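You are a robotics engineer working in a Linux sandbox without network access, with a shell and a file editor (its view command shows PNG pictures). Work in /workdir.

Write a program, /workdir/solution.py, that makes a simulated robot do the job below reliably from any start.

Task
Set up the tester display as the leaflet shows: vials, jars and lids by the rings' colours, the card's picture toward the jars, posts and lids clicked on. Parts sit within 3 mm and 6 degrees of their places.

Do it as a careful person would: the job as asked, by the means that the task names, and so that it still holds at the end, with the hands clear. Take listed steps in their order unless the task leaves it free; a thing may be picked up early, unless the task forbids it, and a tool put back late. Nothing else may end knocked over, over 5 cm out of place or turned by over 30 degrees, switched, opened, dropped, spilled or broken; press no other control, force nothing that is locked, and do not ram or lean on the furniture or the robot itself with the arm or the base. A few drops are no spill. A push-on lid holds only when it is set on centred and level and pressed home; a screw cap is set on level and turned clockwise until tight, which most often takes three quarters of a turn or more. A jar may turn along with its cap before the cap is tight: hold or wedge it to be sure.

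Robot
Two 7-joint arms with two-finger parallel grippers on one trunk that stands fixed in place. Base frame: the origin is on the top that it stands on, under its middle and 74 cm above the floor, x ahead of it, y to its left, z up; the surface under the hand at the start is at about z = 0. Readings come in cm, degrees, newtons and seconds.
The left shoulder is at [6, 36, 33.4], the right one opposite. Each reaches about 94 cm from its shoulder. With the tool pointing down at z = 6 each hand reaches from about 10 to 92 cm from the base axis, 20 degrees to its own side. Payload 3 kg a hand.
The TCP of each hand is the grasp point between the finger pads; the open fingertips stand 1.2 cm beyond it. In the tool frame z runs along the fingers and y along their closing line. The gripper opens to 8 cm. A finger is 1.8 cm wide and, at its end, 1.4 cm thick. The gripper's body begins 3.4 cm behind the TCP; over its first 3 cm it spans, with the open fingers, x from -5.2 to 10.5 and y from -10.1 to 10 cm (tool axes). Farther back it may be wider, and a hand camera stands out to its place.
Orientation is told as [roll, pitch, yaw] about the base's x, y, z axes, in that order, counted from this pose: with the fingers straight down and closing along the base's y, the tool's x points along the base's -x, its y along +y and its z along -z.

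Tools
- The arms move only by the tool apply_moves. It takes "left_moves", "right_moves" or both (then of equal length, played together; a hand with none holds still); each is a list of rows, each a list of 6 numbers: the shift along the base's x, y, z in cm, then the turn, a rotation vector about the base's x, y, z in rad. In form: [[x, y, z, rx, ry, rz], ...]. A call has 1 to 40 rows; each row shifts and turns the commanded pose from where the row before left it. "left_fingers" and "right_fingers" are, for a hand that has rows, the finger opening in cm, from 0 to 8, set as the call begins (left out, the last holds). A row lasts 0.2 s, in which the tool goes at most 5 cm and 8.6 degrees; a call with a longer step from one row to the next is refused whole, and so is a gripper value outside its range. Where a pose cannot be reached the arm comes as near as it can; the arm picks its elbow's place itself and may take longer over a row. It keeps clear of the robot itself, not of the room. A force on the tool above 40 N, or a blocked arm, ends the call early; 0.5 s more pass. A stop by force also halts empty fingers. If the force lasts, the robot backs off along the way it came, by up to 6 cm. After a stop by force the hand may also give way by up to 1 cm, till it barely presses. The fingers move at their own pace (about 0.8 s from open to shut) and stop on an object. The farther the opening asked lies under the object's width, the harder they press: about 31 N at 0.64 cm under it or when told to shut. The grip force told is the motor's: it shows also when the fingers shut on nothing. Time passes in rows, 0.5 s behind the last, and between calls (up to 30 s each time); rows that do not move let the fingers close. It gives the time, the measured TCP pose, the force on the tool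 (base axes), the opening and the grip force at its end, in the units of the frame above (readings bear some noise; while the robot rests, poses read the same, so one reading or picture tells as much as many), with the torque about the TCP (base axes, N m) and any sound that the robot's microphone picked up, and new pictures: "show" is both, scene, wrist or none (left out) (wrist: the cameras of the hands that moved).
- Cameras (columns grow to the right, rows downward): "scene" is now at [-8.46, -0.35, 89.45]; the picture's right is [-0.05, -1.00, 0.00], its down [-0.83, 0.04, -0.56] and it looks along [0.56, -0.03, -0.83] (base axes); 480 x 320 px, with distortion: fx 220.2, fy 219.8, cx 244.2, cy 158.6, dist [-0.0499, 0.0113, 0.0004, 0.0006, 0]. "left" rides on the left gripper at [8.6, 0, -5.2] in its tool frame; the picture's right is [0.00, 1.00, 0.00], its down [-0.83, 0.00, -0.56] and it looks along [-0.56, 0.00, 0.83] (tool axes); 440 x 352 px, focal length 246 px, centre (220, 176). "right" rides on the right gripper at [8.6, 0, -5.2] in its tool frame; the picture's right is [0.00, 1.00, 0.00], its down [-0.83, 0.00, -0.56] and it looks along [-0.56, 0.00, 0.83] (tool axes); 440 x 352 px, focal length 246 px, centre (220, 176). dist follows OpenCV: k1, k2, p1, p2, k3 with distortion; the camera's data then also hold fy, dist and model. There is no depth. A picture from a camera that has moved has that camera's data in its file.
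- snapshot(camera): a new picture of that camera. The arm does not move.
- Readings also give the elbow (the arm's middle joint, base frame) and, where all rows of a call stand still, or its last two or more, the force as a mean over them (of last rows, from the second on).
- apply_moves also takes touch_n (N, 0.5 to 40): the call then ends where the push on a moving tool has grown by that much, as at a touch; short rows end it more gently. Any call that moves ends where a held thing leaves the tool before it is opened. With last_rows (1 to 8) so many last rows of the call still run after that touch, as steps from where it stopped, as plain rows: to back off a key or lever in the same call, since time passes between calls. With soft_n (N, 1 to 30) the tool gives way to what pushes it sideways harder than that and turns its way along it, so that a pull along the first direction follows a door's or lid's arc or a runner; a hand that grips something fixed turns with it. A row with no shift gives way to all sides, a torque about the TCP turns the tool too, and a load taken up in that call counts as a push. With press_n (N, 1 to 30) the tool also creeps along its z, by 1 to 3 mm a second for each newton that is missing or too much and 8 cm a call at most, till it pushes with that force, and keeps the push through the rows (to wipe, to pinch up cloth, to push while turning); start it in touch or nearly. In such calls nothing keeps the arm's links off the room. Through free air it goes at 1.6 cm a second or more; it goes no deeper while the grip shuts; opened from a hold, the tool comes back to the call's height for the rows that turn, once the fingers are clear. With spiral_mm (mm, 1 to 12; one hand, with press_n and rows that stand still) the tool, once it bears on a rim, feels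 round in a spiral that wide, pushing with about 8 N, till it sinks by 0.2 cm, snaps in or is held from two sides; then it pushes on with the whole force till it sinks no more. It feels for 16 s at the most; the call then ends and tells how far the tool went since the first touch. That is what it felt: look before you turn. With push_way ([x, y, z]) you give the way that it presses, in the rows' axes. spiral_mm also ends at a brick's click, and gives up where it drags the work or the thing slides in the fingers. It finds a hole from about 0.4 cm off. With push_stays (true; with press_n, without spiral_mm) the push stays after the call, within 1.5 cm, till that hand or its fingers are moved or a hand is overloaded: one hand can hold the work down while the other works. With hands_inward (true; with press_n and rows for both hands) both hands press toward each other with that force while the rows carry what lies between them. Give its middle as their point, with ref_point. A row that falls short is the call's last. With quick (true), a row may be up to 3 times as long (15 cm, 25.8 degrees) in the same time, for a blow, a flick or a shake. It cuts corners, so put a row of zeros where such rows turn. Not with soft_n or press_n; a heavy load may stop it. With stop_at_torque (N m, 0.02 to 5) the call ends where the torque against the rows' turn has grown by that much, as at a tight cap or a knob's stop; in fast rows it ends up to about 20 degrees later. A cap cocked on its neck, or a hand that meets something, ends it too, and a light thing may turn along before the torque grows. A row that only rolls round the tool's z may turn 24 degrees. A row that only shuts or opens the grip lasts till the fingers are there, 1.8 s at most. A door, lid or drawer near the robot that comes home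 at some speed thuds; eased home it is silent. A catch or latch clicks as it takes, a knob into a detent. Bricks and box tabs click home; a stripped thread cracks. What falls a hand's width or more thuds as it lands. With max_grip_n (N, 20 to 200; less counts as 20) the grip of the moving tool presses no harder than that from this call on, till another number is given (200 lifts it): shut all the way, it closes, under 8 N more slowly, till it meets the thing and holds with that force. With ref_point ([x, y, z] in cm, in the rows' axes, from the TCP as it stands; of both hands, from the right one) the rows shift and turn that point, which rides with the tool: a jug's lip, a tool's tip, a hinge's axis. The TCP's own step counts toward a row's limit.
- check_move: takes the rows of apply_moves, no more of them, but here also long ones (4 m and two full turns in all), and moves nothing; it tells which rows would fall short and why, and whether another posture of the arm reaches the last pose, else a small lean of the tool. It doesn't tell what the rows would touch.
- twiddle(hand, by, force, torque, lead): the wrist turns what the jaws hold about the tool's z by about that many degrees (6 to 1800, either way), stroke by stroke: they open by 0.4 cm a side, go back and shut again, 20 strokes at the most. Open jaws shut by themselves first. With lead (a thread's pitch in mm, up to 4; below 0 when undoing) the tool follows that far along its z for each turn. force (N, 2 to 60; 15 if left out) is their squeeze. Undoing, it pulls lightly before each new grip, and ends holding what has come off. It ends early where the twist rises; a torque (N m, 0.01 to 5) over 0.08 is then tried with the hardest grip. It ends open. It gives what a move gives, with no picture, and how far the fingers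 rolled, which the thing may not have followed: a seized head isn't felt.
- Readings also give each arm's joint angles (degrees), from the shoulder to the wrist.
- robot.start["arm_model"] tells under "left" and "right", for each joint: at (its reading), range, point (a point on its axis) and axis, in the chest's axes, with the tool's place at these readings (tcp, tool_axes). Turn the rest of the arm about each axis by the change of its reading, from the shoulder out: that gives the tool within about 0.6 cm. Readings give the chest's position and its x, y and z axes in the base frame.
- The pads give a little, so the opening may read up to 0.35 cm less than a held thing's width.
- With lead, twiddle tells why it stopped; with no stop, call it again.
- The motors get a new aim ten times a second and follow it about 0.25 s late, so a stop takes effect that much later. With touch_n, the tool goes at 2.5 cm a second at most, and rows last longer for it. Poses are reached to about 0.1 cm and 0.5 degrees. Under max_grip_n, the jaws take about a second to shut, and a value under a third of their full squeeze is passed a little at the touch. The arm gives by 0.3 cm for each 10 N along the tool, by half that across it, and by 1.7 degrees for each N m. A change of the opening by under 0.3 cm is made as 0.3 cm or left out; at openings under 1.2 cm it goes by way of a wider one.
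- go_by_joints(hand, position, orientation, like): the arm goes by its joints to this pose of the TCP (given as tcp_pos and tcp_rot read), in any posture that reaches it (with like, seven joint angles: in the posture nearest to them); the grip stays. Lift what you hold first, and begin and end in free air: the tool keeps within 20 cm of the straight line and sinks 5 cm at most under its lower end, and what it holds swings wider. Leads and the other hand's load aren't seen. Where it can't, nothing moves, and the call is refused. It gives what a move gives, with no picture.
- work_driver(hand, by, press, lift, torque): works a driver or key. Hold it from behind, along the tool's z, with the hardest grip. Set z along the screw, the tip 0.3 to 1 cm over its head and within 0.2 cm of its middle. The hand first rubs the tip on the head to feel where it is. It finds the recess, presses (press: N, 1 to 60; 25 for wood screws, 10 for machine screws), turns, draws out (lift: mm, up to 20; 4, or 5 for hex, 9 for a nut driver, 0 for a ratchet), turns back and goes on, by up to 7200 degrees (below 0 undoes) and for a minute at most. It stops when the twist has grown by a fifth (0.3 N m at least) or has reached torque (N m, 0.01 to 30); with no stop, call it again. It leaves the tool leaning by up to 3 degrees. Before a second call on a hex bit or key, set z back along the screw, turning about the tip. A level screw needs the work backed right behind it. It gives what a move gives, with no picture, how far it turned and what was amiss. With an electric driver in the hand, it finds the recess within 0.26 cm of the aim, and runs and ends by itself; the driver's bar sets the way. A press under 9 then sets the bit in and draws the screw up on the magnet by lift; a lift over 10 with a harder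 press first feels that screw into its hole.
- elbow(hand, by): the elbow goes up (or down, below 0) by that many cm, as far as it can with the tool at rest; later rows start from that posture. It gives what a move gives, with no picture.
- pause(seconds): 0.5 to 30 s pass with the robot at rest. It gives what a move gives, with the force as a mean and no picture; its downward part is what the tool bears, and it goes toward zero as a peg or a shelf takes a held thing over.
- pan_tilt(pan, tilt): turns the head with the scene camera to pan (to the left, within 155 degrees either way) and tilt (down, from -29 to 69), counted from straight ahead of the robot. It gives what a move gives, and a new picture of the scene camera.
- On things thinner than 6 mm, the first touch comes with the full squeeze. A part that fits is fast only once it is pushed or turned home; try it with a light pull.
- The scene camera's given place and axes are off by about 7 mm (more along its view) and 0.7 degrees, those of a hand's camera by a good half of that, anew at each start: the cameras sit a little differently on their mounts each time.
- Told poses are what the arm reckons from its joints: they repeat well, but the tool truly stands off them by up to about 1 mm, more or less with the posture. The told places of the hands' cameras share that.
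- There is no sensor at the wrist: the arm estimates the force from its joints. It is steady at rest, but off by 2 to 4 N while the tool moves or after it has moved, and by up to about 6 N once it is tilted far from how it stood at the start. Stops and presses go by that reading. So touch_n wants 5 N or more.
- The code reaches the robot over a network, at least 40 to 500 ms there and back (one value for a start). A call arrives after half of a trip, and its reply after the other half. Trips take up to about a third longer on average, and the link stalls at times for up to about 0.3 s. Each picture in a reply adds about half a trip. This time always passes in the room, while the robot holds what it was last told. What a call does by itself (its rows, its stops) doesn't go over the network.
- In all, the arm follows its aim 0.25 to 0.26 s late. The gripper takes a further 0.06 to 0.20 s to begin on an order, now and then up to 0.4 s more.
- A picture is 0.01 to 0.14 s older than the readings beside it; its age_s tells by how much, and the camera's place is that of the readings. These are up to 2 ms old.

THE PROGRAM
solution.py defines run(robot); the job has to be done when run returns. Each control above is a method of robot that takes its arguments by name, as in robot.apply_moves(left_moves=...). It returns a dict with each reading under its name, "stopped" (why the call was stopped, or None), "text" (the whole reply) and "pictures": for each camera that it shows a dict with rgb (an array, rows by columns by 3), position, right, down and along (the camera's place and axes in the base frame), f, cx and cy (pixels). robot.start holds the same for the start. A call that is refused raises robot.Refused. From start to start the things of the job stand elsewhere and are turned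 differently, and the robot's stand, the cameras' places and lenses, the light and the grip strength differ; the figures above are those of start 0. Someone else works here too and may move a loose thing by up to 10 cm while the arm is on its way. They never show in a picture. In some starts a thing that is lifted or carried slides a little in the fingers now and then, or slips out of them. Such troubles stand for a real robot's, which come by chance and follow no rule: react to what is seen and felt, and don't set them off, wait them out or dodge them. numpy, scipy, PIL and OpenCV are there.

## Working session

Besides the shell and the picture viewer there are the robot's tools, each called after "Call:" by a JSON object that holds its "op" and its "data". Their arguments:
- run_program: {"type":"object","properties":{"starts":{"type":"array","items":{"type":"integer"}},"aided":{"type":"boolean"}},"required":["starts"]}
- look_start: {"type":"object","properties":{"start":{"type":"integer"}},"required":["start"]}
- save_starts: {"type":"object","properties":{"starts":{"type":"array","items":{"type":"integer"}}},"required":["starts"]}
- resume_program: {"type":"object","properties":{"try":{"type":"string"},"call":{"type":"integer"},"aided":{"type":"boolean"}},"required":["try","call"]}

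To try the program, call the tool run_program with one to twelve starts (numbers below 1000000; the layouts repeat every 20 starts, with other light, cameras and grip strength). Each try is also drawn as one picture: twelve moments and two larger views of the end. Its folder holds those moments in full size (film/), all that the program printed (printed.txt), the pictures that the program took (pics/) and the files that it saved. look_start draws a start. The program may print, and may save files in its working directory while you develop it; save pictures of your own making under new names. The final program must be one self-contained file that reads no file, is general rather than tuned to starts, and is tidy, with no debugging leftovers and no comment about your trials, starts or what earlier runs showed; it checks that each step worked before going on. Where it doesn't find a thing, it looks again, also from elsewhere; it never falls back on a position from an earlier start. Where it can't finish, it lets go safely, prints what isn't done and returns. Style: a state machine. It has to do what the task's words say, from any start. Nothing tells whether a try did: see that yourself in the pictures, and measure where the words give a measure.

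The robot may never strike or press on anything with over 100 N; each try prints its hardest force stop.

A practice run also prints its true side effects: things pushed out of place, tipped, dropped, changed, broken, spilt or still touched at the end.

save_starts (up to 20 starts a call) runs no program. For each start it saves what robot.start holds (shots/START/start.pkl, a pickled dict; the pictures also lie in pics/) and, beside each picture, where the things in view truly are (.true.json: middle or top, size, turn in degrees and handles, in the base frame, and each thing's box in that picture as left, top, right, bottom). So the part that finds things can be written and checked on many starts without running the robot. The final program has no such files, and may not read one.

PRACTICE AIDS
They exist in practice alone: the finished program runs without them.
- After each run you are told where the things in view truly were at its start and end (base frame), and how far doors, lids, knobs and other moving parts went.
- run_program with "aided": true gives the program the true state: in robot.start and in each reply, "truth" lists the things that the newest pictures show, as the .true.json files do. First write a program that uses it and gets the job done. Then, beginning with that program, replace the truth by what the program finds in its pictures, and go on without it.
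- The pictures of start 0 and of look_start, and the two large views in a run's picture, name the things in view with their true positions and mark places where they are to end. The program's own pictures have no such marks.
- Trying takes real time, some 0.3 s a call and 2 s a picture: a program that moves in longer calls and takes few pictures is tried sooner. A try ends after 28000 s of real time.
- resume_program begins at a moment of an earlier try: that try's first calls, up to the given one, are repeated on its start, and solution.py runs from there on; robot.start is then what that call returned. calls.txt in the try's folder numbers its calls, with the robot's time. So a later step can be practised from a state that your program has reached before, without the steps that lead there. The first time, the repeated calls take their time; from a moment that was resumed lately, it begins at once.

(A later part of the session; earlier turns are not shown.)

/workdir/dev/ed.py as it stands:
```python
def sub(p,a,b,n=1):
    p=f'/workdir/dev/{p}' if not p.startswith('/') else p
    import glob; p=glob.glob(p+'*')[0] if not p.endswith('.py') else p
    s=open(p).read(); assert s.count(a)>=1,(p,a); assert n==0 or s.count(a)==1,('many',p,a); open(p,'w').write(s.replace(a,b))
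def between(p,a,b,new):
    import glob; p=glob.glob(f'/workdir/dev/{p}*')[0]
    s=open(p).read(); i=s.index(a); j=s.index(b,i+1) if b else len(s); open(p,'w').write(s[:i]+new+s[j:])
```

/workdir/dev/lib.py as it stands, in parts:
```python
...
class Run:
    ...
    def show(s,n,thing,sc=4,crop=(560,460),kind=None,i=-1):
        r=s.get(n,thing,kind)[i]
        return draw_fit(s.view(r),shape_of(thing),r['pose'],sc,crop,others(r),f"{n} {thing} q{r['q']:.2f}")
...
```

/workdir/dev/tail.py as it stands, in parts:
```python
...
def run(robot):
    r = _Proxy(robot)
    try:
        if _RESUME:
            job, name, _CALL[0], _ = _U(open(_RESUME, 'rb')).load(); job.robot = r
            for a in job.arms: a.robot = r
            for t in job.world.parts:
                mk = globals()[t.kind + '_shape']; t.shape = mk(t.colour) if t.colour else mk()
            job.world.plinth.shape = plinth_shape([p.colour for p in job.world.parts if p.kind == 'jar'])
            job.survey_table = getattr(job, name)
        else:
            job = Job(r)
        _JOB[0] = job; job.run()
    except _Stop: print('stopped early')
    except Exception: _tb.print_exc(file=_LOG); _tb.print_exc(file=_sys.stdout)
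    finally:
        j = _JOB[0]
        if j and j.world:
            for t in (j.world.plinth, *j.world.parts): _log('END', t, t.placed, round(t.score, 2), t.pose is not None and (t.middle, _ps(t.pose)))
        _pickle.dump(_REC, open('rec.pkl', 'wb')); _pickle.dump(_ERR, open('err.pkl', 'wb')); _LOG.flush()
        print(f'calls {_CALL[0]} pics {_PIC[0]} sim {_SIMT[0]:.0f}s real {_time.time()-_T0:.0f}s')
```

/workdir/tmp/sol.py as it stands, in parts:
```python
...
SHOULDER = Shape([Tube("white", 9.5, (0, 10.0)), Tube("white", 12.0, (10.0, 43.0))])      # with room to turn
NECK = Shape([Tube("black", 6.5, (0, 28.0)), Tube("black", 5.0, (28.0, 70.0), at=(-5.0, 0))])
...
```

View /workdir/runs/023_start78/film.png

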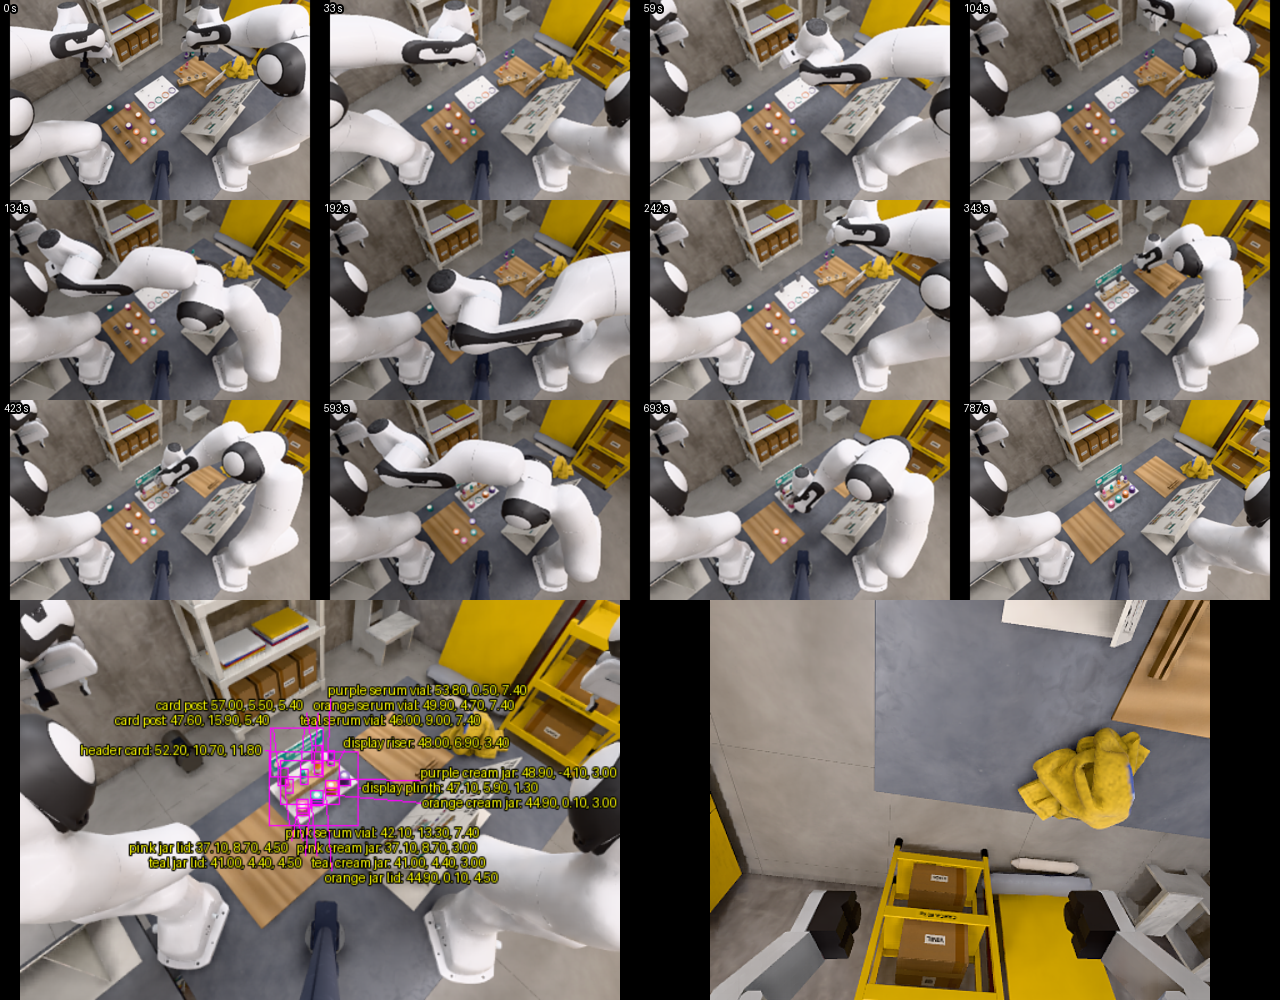

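```bash
cd /workdir/dev; awk '/== choose_part/{f=1} f{print} /== size_up riser/{if(f) exit}' ../runs/023_start78/log.txt | grep -v "apply" | cut -c1-200 | head -90
```

```text
[ 61   130s r 123] == choose_part None 
[ 61   130s r 123]   plan post (18.64,26.43,0.56) y135.1 t0.2 ('right', (6.2, 1.8, 0.0, 0.0, 30, 0.0, 0.8), 135, 132, np.float64(1.57)) 0.4s
[ 61   130s r 124]   plan post (10.72,18.70,0.42) y134.5 t1.2 ('right', (6.0, 1.8, 0, 0, 48, 0.35, 1.0), 134, 132, np.float64(1.92)) 0.6s
[ 61   130s r 124] == approach post 
[ 61   130s r 124]   plan post (18.64,26.43,0.56) y135.1 t0.2 ('right', (6.2, 1.8, 0.0, 0.0, 30, 0.0, 0.8), 135, 132, np.float64(1.57)) 0.4s
[ 63   136s r 128]     go_by r 0  [28.3, 19.11, 34.04] [-0.3, -30.1, 135.1] F [0.3, 0.0, 3.3] g 8.01 J [61, 4, 0, 116, 36, 56, -93] ez 64.4  
[ 65   138s r 130]     pic 16 right
[ 65   138s r 130]   match 16 post q0.79 v0.86 (18.65,26.35,0.65) y141.6 t0.6 d [ 0.01 -0.07  0.09]
[ 65   138s r 130]   find 16 post q0.63 v0.86 (18.81,26.38,0.83) y135.9 t1.3
[ 65   138s r 130]   plan post (18.67,26.45,0.61) y136.8 t0.4 ('right', (6.2, 1.8, 0.0, 0.0, 30, 0.0, 0.8), 137, 132, np.float64(1.57)) 0.1s
[ 67   142s r 133]     pic 17 right
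[ 67   142s r 133]   match 17 post q0.86 v1.00 (18.70,26.48,0.62) y134.8 t0.4 d [0.03 0.03 0.01]
[ 67   142s r 133] == grasp post 
[ 70   147s r 138] == carry post 
[ 73   152s r 144] == align post 
[ 74   152s r 145]     pic 18 right
[ 74   152s r 145]   held post q0.85 v1.00 meas [-0.12  0.09  0.11 -0.26 -0.78  0.2 ] sd [0.1  0.08 0.1  0.62 0.98 0.74] used [-0.04  0.03  0.04 -0.01 -0.07  0.02]
[ 74   152s r 145]   match 18 plinth q0.90 v0.24 (47.03,5.83,0.05) y-47.4 t0.2 d [ 0.06 -0.05  0.05]
[ 76   155s r 148]     pic 19 right
[ 76   155s r 148]   held post q0.86 v1.00 meas [-0.11  0.06  0.   -0.22 -0.56  0.15] sd [0.1  0.08 0.1  0.62 0.87 0.74] used [-0.03  0.01 -0.01 -0.02 -0.07  0.02]
[ 76   155s r 149]   match 19 plinth q0.90 v0.22 (47.02,5.84,0.08) y-47.4 t0.3 d [-0.01  0.01  0.03]
[ 76   155s r 149] == insert post 
[ 79   160s r 156] == press post h0.12 off [-0.    0.01]
[ 82   166s r 163] == release post h-0.03 off [0.03 0.04]
[ 84   169s r 165] == verify post h0.06 off [0.   0.04]
[ 85   169s r 166]     pic 20 right
[ 85   169s r 166]   match 20 plinth q0.95 v0.28 (47.03,5.78,0.01) y-47.4 t0.3 d [ 0.02 -0.05 -0.07]
[ 85   169s r 166]   match 20 post q0.78 v1.00 (47.47,15.85,1.29) y133.2 t0.7 d [-0.05  0.1  -0.07]
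[ 85   169s r 166] == choose_part post 
[ 85   169s r 167]   plan post (10.67,18.60,0.33) y134.7 t0.9 ('right', (6.0, 1.8, 0, 0, 48, 0.35, 1.0), 135, 133, np.float64(2.13)) 0.6s
[ 85   169s r 167] == approach post 
[ 85   169s r 167]   plan post (10.67,18.60,0.33) y134.7 t0.9 ('right', (6.0, 1.8, 0, 0, 48, 0.35, 1.0), 135, 133, np.float64(2.13)) 0.7s
[ 87   176s r 170]     go_by r 0  [13.43, 9.0, 33.98] [-0.1, -48.1, 134.6] F [0.7, 0.2, 5.2] g 2.41 J [68, -23, 1, 149, 63, 50, -107] ez 65.69  
[ 89   177s r 172]     pic 21 right
[ 89   177s r 172]   match 21 post q0.26 v0.57 (10.42,18.46,0.31) y138.0 t1.1 d [-0.24 -0.14 -0.01]
[ 89   177s r 173]   find 21 post q0.00 v0.00 
[ 89   177s r 173] !! TROUBLE approach post it is not where it was
[ 89   177s r 173] == recover post 
[ 92   183s r 176] == choose_part post 
[ 92   183s r 176] == find_parts post 
[ 93   186s r 179]     go_by r 0  [10.84, 8.47, 34.0] [0.0, 2.8, 90.1] F [0.9, -1.3, 2.0] g 8.01 J [83, -16, 0, 134, 0, 64, -6] ez 66.1  
[ 95   187s r 180]     pic 22 right
[ 95   187s r 181]   find 22 post q0.96 v1.00 (10.90,18.87,0.23) y134.5 t0.6
[ 95   187s r 182]   find 22 riser q0.00 v0.00 
[ 95   187s r 182]   find 22 orange jar q0.83 v1.00 (29.28,15.89,0.68) y7.0 t0.9
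[ 95   187s r 182]   find 22 riser q0.00 v0.00 
[ 95   187s r 183]   find 22 orange jar q0.83 v1.00 (29.28,15.89,0.68) y7.0 t0.9
[ 95   187s r 183] == choose_part post 
[ 95   187s r 183]   plan post (10.90,18.87,0.23) y134.5 t0.6 ('right', (6.0, 1.8, 0, 0, 43, 0.35, 1.2), 135, 133, np.float64(3.96)) 0.7s
[ 95   187s r 183] == approach post 
[ 95   187s r 184]   plan post (10.90,18.87,0.23) y134.5 t0.6 ('right', (6.0, 1.8, 0, 0, 43, 0.35, 1.2), 135, 133, np.float64(3.96)) 0.7s
[ 97   196s r 189]     go_by r 0  [13.99, 9.17, 34.04] [0.4, -43.0, 134.4] F [-1.0, -0.3, 3.9] g 8.01 J [69, -22, 0, 147, 55, 49, -101] ez 65.81  
[ 99   197s r 191]     pic 23 right
[ 99   197s r 192]   match 23 post q0.54 v0.64 (10.48,18.63,0.39) y137.0 t2.9 d [-0.41 -0.24  0.16]
[ 99   197s r 194]   find 23 post q0.00 v0.00 
[ 99   197s r 194]   plan post (10.65,18.63,0.46) y136.5 t2.0 ('right', (6.0, 1.8, 0, 0, 43, 0.35, 1.2), 137, 133, np.float64(3.5)) 0.3s
[101   202s r 198]     pic 24 right
[101   202s r 198]   match 24 post q0.85 v1.00 (10.94,18.67,0.64) y134.4 t0.5 d [0.29 0.04 0.19]
[101   202s r 198] == grasp post 
[105   209s r 204] == carry post 
[108   215s r 213] == align post 
[109   215s r 214]     pic 25 right
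[109   215s r 214]   held post q0.83 v0.86 meas [-0.12  0.08  0.06  0.1  -0.9  -0.05] sd [0.1  0.08 0.1  0.68 0.96 0.7 ] used [-0.04  0.03  0.    0.08 -0.1  -0.05]
[109   215s r 215]   match 25 plinth q0.88 v0.51 (46.99,5.77,-0.00) y-47.4 t0.1 d [-0.04 -0.01 -0.01]
[111   218s r 219]     pic 26 right
[111   218s r 219]   held post q0.84 v0.86 meas [-0.1   0.04  0.08  0.   -1.09 -0.01] sd [0.1  0.08 0.1  0.68 0.92 0.7 ] used [-0.02  0.01  0.01  0.02 -0.14 -0.01]
[111   218s r 219]   match 26 plinth q0.82 v0.51 (47.04,5.75,0.02) y-47.6 t0.1 d [ 0.05 -0.02  0.02]
[111   218s r 219] == insert post 
[115   226s r 233]       TEXT , -19.01, 48.79] | right joints allow a turn about the tool's z of: [260.0, -130.0] | the right tool went since the first touch: [-0.13, 0.14, -0.87] | chest position: [-
[116   227s r 235] == press post h0.47 off [-0.09  0.16]
[119   233s r 244] == release post h0.10 off [-0.06  0.23]
[121   237s r 248] == verify post h0.14 off [-0.06  0.25]
[122   237s r 248]     pic 27 right
[122   237s r 248]   match 27 plinth q0.94 v0.48 (47.03,5.77,-0.01) y-47.5 t0.1 d [-0.01  0.02 -0.03]
[122   237s r 249]   match 27 post q0.77 v0.80 (56.88,5.61,1.40) y132.5 t0.6 d [-0.11  0.2  -0.01]
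[122   237s r 249] == choose_part post 
[122   237s r 249]   plan riser (58.47,-18.33,0.81) y111.4 t0.6 ('right', (2.8, 4.4, 0.0, 0.0, 0.0, 0.0, 0.0), 111, 133, np.float64(0.68)) 0.0s
[122   237s r 249] == size_up riser 
```

```bash
cd /workdir/dev; python3 - <<'EOF'
from ed import *
sub('/workdir/dev/tail.py', "            job.survey_table = getattr(job, name)", "            job.world.fixtures[:3] = [(s, p) for s, (_, p) in zip((SHOULDER, SHOULDER, NECK), job.world.fixtures)]\n            job.survey_table = getattr(job, name)")
EOF
cat build.sh; cat lib.py | head -70; sed -n 80,100p ../runs/021_start38/calls.txt | cut -c1-150
```

```text
#!/bin/bash
# usage: build.sh [final] [extra python line]
cd /workdir
if [ "$1" = final ]; then cat dev/p[0-9]_*.py > solution.py; else cat dev/p[0-9]_*.py dev/tail.py > solution.py; echo "$1" >> solution.py; fi
python3 -m pyflakes solution.py 2>/dev/null | head; python3 -c "import ast;ast.parse(open('solution.py').read())"; wc -l solution.py
import warnings, glob, json, pickle, time, os
import numpy as np, cv2
_src=''.join(open(f).read() for f in sorted(glob.glob('/workdir/dev/p[0-9]_*.py')))
if not os.path.exists('/workdir/tmp/sol.py') or open('/workdir/tmp/sol.py').read()!=_src:
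    open(f'/workdir/tmp/sol{os.getpid()}','w').write(_src); os.replace(f'/workdir/tmp/sol{os.getpid()}','/workdir/tmp/sol.py')
import sys; sys.path.insert(0,'/workdir/tmp'); sys.path.insert(0,'/workdir/dev')
from sol import *
from mont import mont
np.set_printoptions(precision=2,suppress=True,linewidth=200)
def load(png):
    p=json.load(open(png[:-4]+'.json')); p['rgb']=cv2.imread(png)[:,:,::-1].copy(); return p
def draw(view,items,sc=2,crop=None,text=None):
    im=cv2.resize((np.sqrt(view.linear)*255).astype(np.uint8)[:,:,::-1],None,fx=sc,fy=sc,interpolation=cv2.INTER_CUBIC); U=[]
    for s,pose in items:
        px=np.linalg.norm(apply(pose,s.middle)-view.eye)/view.focal
        o=outline_of(s,pose,view.eye,max(1.5,7/sc)*px,0.02)
        uv=(view.project(apply(pose,o.points))+.5)*sc-.5; U.append(uv)
        for u in np.clip(uv,-9999,9999): cv2.circle(im,tuple(int(round(a)) for a in u),1 if sc>1.5 else 0,(0,255,0),-1)
    if crop:
        U=np.vstack(U); m=(U.min(0)+U.max(0))/2
        im=cv2.getRectSubPix(im,crop,(float(np.clip(m[0],0,im.shape[1]-1)),float(np.clip(m[1],0,im.shape[0]-1))))
    if text: cv2.putText(im,text,(4,16),0,0.5,(0,0,255),1)
    return im
def truth(s):
    return json.load(open(f'/workdir/shots/{s%20}/pics/000_scene.true.json'))['things']
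def draw_fit(view,shape,pose,sc=4,crop=(600,400),blockers=(),text=None):
    im=cv2.resize((np.sqrt(view.linear)*255).astype(np.uint8)[:,:,::-1],None,fx=sc,fy=sc,interpolation=cv2.INTER_CUBIC)
    pixel=max(np.linalg.norm(apply(pose,shape.middle)-view.eye),8.0)/view.focal
    o=visible_outline(view,shape,pose,view.may_hide(shape,pose,blockers))[0]
    uv=(view.project(apply(pose,shape.skin))+.5)*sc-.5
    if len(o.points):
        off,w,n=find_edges(view,o,pose,1.5)
        uv=(view.project(apply(pose,o.points))+.5)*sc-.5
        g=np.minimum(2*w,1)*ramp(np.abs(off),1.3,0.6)
        for u,k,st in zip(np.clip(uv,-9999,9999),g,np.linalg.norm(o.step,axis=1)): cv2.circle(im,tuple(int(round(a)) for a in u),2 if st>.7 and sc>2.5 else 1,(0,int(255*k),int(255*(1-k))),-1)
    if crop:
        m=(uv.min(0)+uv.max(0))/2
        im=cv2.getRectSubPix(im,crop,(float(np.clip(m[0],0,im.shape[1]-1)),float(np.clip(m[1],0,im.shape[0]-1))))
    if text: cv2.putText(im,text,(4,16),0,0.5,(0,0,255),1)
    return im

class Run:
    def __init__(s,name):
        s.dir=glob.glob(f'/workdir/runs/{name}*')[0] if not name.startswith('/') else name
        s.rec=pickle.load(open(s.dir+'/rec.pkl','rb'))
        s.pics=[f for f in sorted(glob.glob(s.dir+'/pics/*.png'),key=lambda f:int(f.split('/')[-1].split('_')[0])) if not f.split('/')[-1].startswith('000_')]
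        s.first=min(r['n'] for r in s.rec) if s.rec else 1
        s.off=0
    def view(s,r):
        v=View(load(s.pics[r['n']-1-s.off]),r['gains'],r['mount'])
        if r['tool'] is not None: v.blockers=[(fingers_shape(r['gap']),r['tool'])]
        return v
    def get(s,n,thing=None,kind=None): return [r for r in s.rec if r['n']==n and (thing is None or r['thing']==thing) and (kind is None or r['kind']==kind)]
    def show(s,n,thing,sc=4,crop=(560,460),kind=None,i=-1):
        r=s.get(n,thing,kind)[i]
        return draw_fit(s.view(r),shape_of(thing),r['pose'],sc,crop,others(r),f"{n} {thing} q{r['q']:.2f}")
_sh={}
def shape_of(name):
    if name not in _sh:
        w=name.split()
        _sh[name]=plinth_shape(COLOURS) if name=='plinth' else globals()[w[-1]+'_shape'](*w[:-1])
    return _sh[name]
def others(r): return [(shape_of(n),p) for n,p in r['others']]
def ps(p): return f'({p[0,3]:.2f},{p[1,3]:.2f},{p[2,3]:.2f}) y{yaw_of(p):.1f} t{tilt_of(p):.1f}'
def plinth_of(R):
    r=[r for r in R.rec if r['thing']=='plinth'][0]
    return plinth_shape(read_rings([R.view(r)],[r['pose']])[1])
def overlay(view,items,sc,centre,size,text=''):
    """items: (shape,pose,blockers)"""
    im=cv2.resize((np.sqrt(view.linear)*255).astype(np.uint8)[:,:,::-1],None,fx=sc,fy=sc,interpolation=cv2.INTER_CUBIC)
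80 177.5 s apply_moves
81 179.4 s apply_moves
82 179.7 s snapshot
83 183.3 s apply_moves
84 188.6 s go_by_joints
85 190.3 s apply_moves
86 190.7 s snapshot
87 199.1 s apply_moves
88 202.2 s go_by_joints
89 203.4 s apply_moves
90 204.5 s apply_moves
91 205.5 s apply_moves
92 208.6 s go_by_joints
93 209.8 s apply_moves
94 210.2 s snapshot
95 218.1 s apply_moves
96 220.4 s go_by_joints
97 221.9 s apply_moves
98 222.9 s apply_moves
99 224.0 s apply_moves
100 227.2 s go_by_joints
```

```bash
cd /workdir/dev; ./build.sh "_STOP = lambda job, name: job.setbacks > 6 or (name == 'size_up' and job.part.kind == 'riser'); _RESUME='/workdir/runs/021_start38/state_0082.pkl'"; python3 - <<'EOF'
from lib import *
R=Run('023_start78')
ims=[R.show(21,'post',2,(880,700),'match'),R.show(23,'post',2,(880,700),'match')]
cv2.imwrite('/workdir/tmp/a.png',np.hstack(ims))
EOF
```

```text
2029 solution.py
```

Call:
{"op": "resume_program", "data": {"try": "021_start38", "call": 82}}

```text
start 38: the program ran to its end; ended at 509 s after 108 calls; force stops 0; side effects: none; picture: runs/024_start38/film.png
truly, at the start (base frame, cm): display plinth middle [47.1, 5.9, 1.3], turned -48.0 degrees; display riser middle [58.6, -18.2, 2.6], turned 111.0 degrees; header card middle [55.7, -32.7, 4.8], turned 135.0 degrees; pink serum vial middle [70.0, -14.6, 3.8], turned 102.0 degrees; pink cream jar middle [34.8, 23.2, 2.2], turned 122.0 degrees; teal serum vial middle [83.1, -19.6, 3.2], turned 59.0 degrees; teal cream jar middle [33.8, 34.6, 1.6], turned -66.0 degrees; orange serum vial middle [64.8, -10.3, 3.8], turned 155.0 degrees; orange cream jar middle [29.3, 15.9, 2.2], turned 135.0 degrees; purple serum vial middle [81.0, -14.7, 3.2], turned 34.0 degrees; purple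 cream jar middle [22.4, 20.7, 2.2], turned 40.0 degrees; card post middle [11.0, 18.7, 4.6], turned 135.0 degrees; card post middle [18.7, 26.5, 4.6], turned 135.0 degrees; pink jar lid middle [14.4, 11.1, 1.3], turned 135.0 degrees; teal jar lid middle [19.4, 6.0, 1.3], turned 135.0 degrees; orange jar lid middle [19.3, 16.1, 1.3], turned 135.0 degrees
truly, at the end (base frame, cm): display plinth middle [47.1, 5.9, 1.3], turned -48.0 degrees; display riser middle [58.6, -18.2, 2.6], turned 111.0 degrees; header card middle [55.7, -32.7, 4.8], turned 135.0 degrees; pink serum vial middle [70.0, -14.6, 3.8], turned 102.0 degrees; pink cream jar middle [34.8, 23.2, 2.2], turned 122.0 degrees; teal serum vial middle [83.1, -19.6, 3.2], turned 59.0 degrees; teal cream jar middle [33.8, 34.6, 1.6], turned -66.0 degrees; orange serum vial middle [64.8, -10.3, 3.8], turned 155.0 degrees; orange cream jar middle [29.3, 15.9, 2.2], turned 135.0 degrees; purple serum vial middle [81.0, -14.7, 3.2], turned 34.0 degrees; purple cream jar middle [22.4, 20.7, 2.2], turned 40.0 degrees; card post middle [57.0, 5.5, 5.5], turned 131.0 degrees; card post middle [47.6, 15.9, 5.4], turned -48.0 degrees; pink jar lid middle [14.4, 11.1, 1.3], turned 135.0 degrees; teal jar lid middle [19.4, 6.0, 1.3], turned 135.0 degrees; orange jar lid middle [19.3, 16.1, 1.3], turned 135.0 degrees
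approach (post): it is not where it was
approach (post): it is not where it was
post: set
stopped early
calls 190 pics 24 sim 508s real 591s
```

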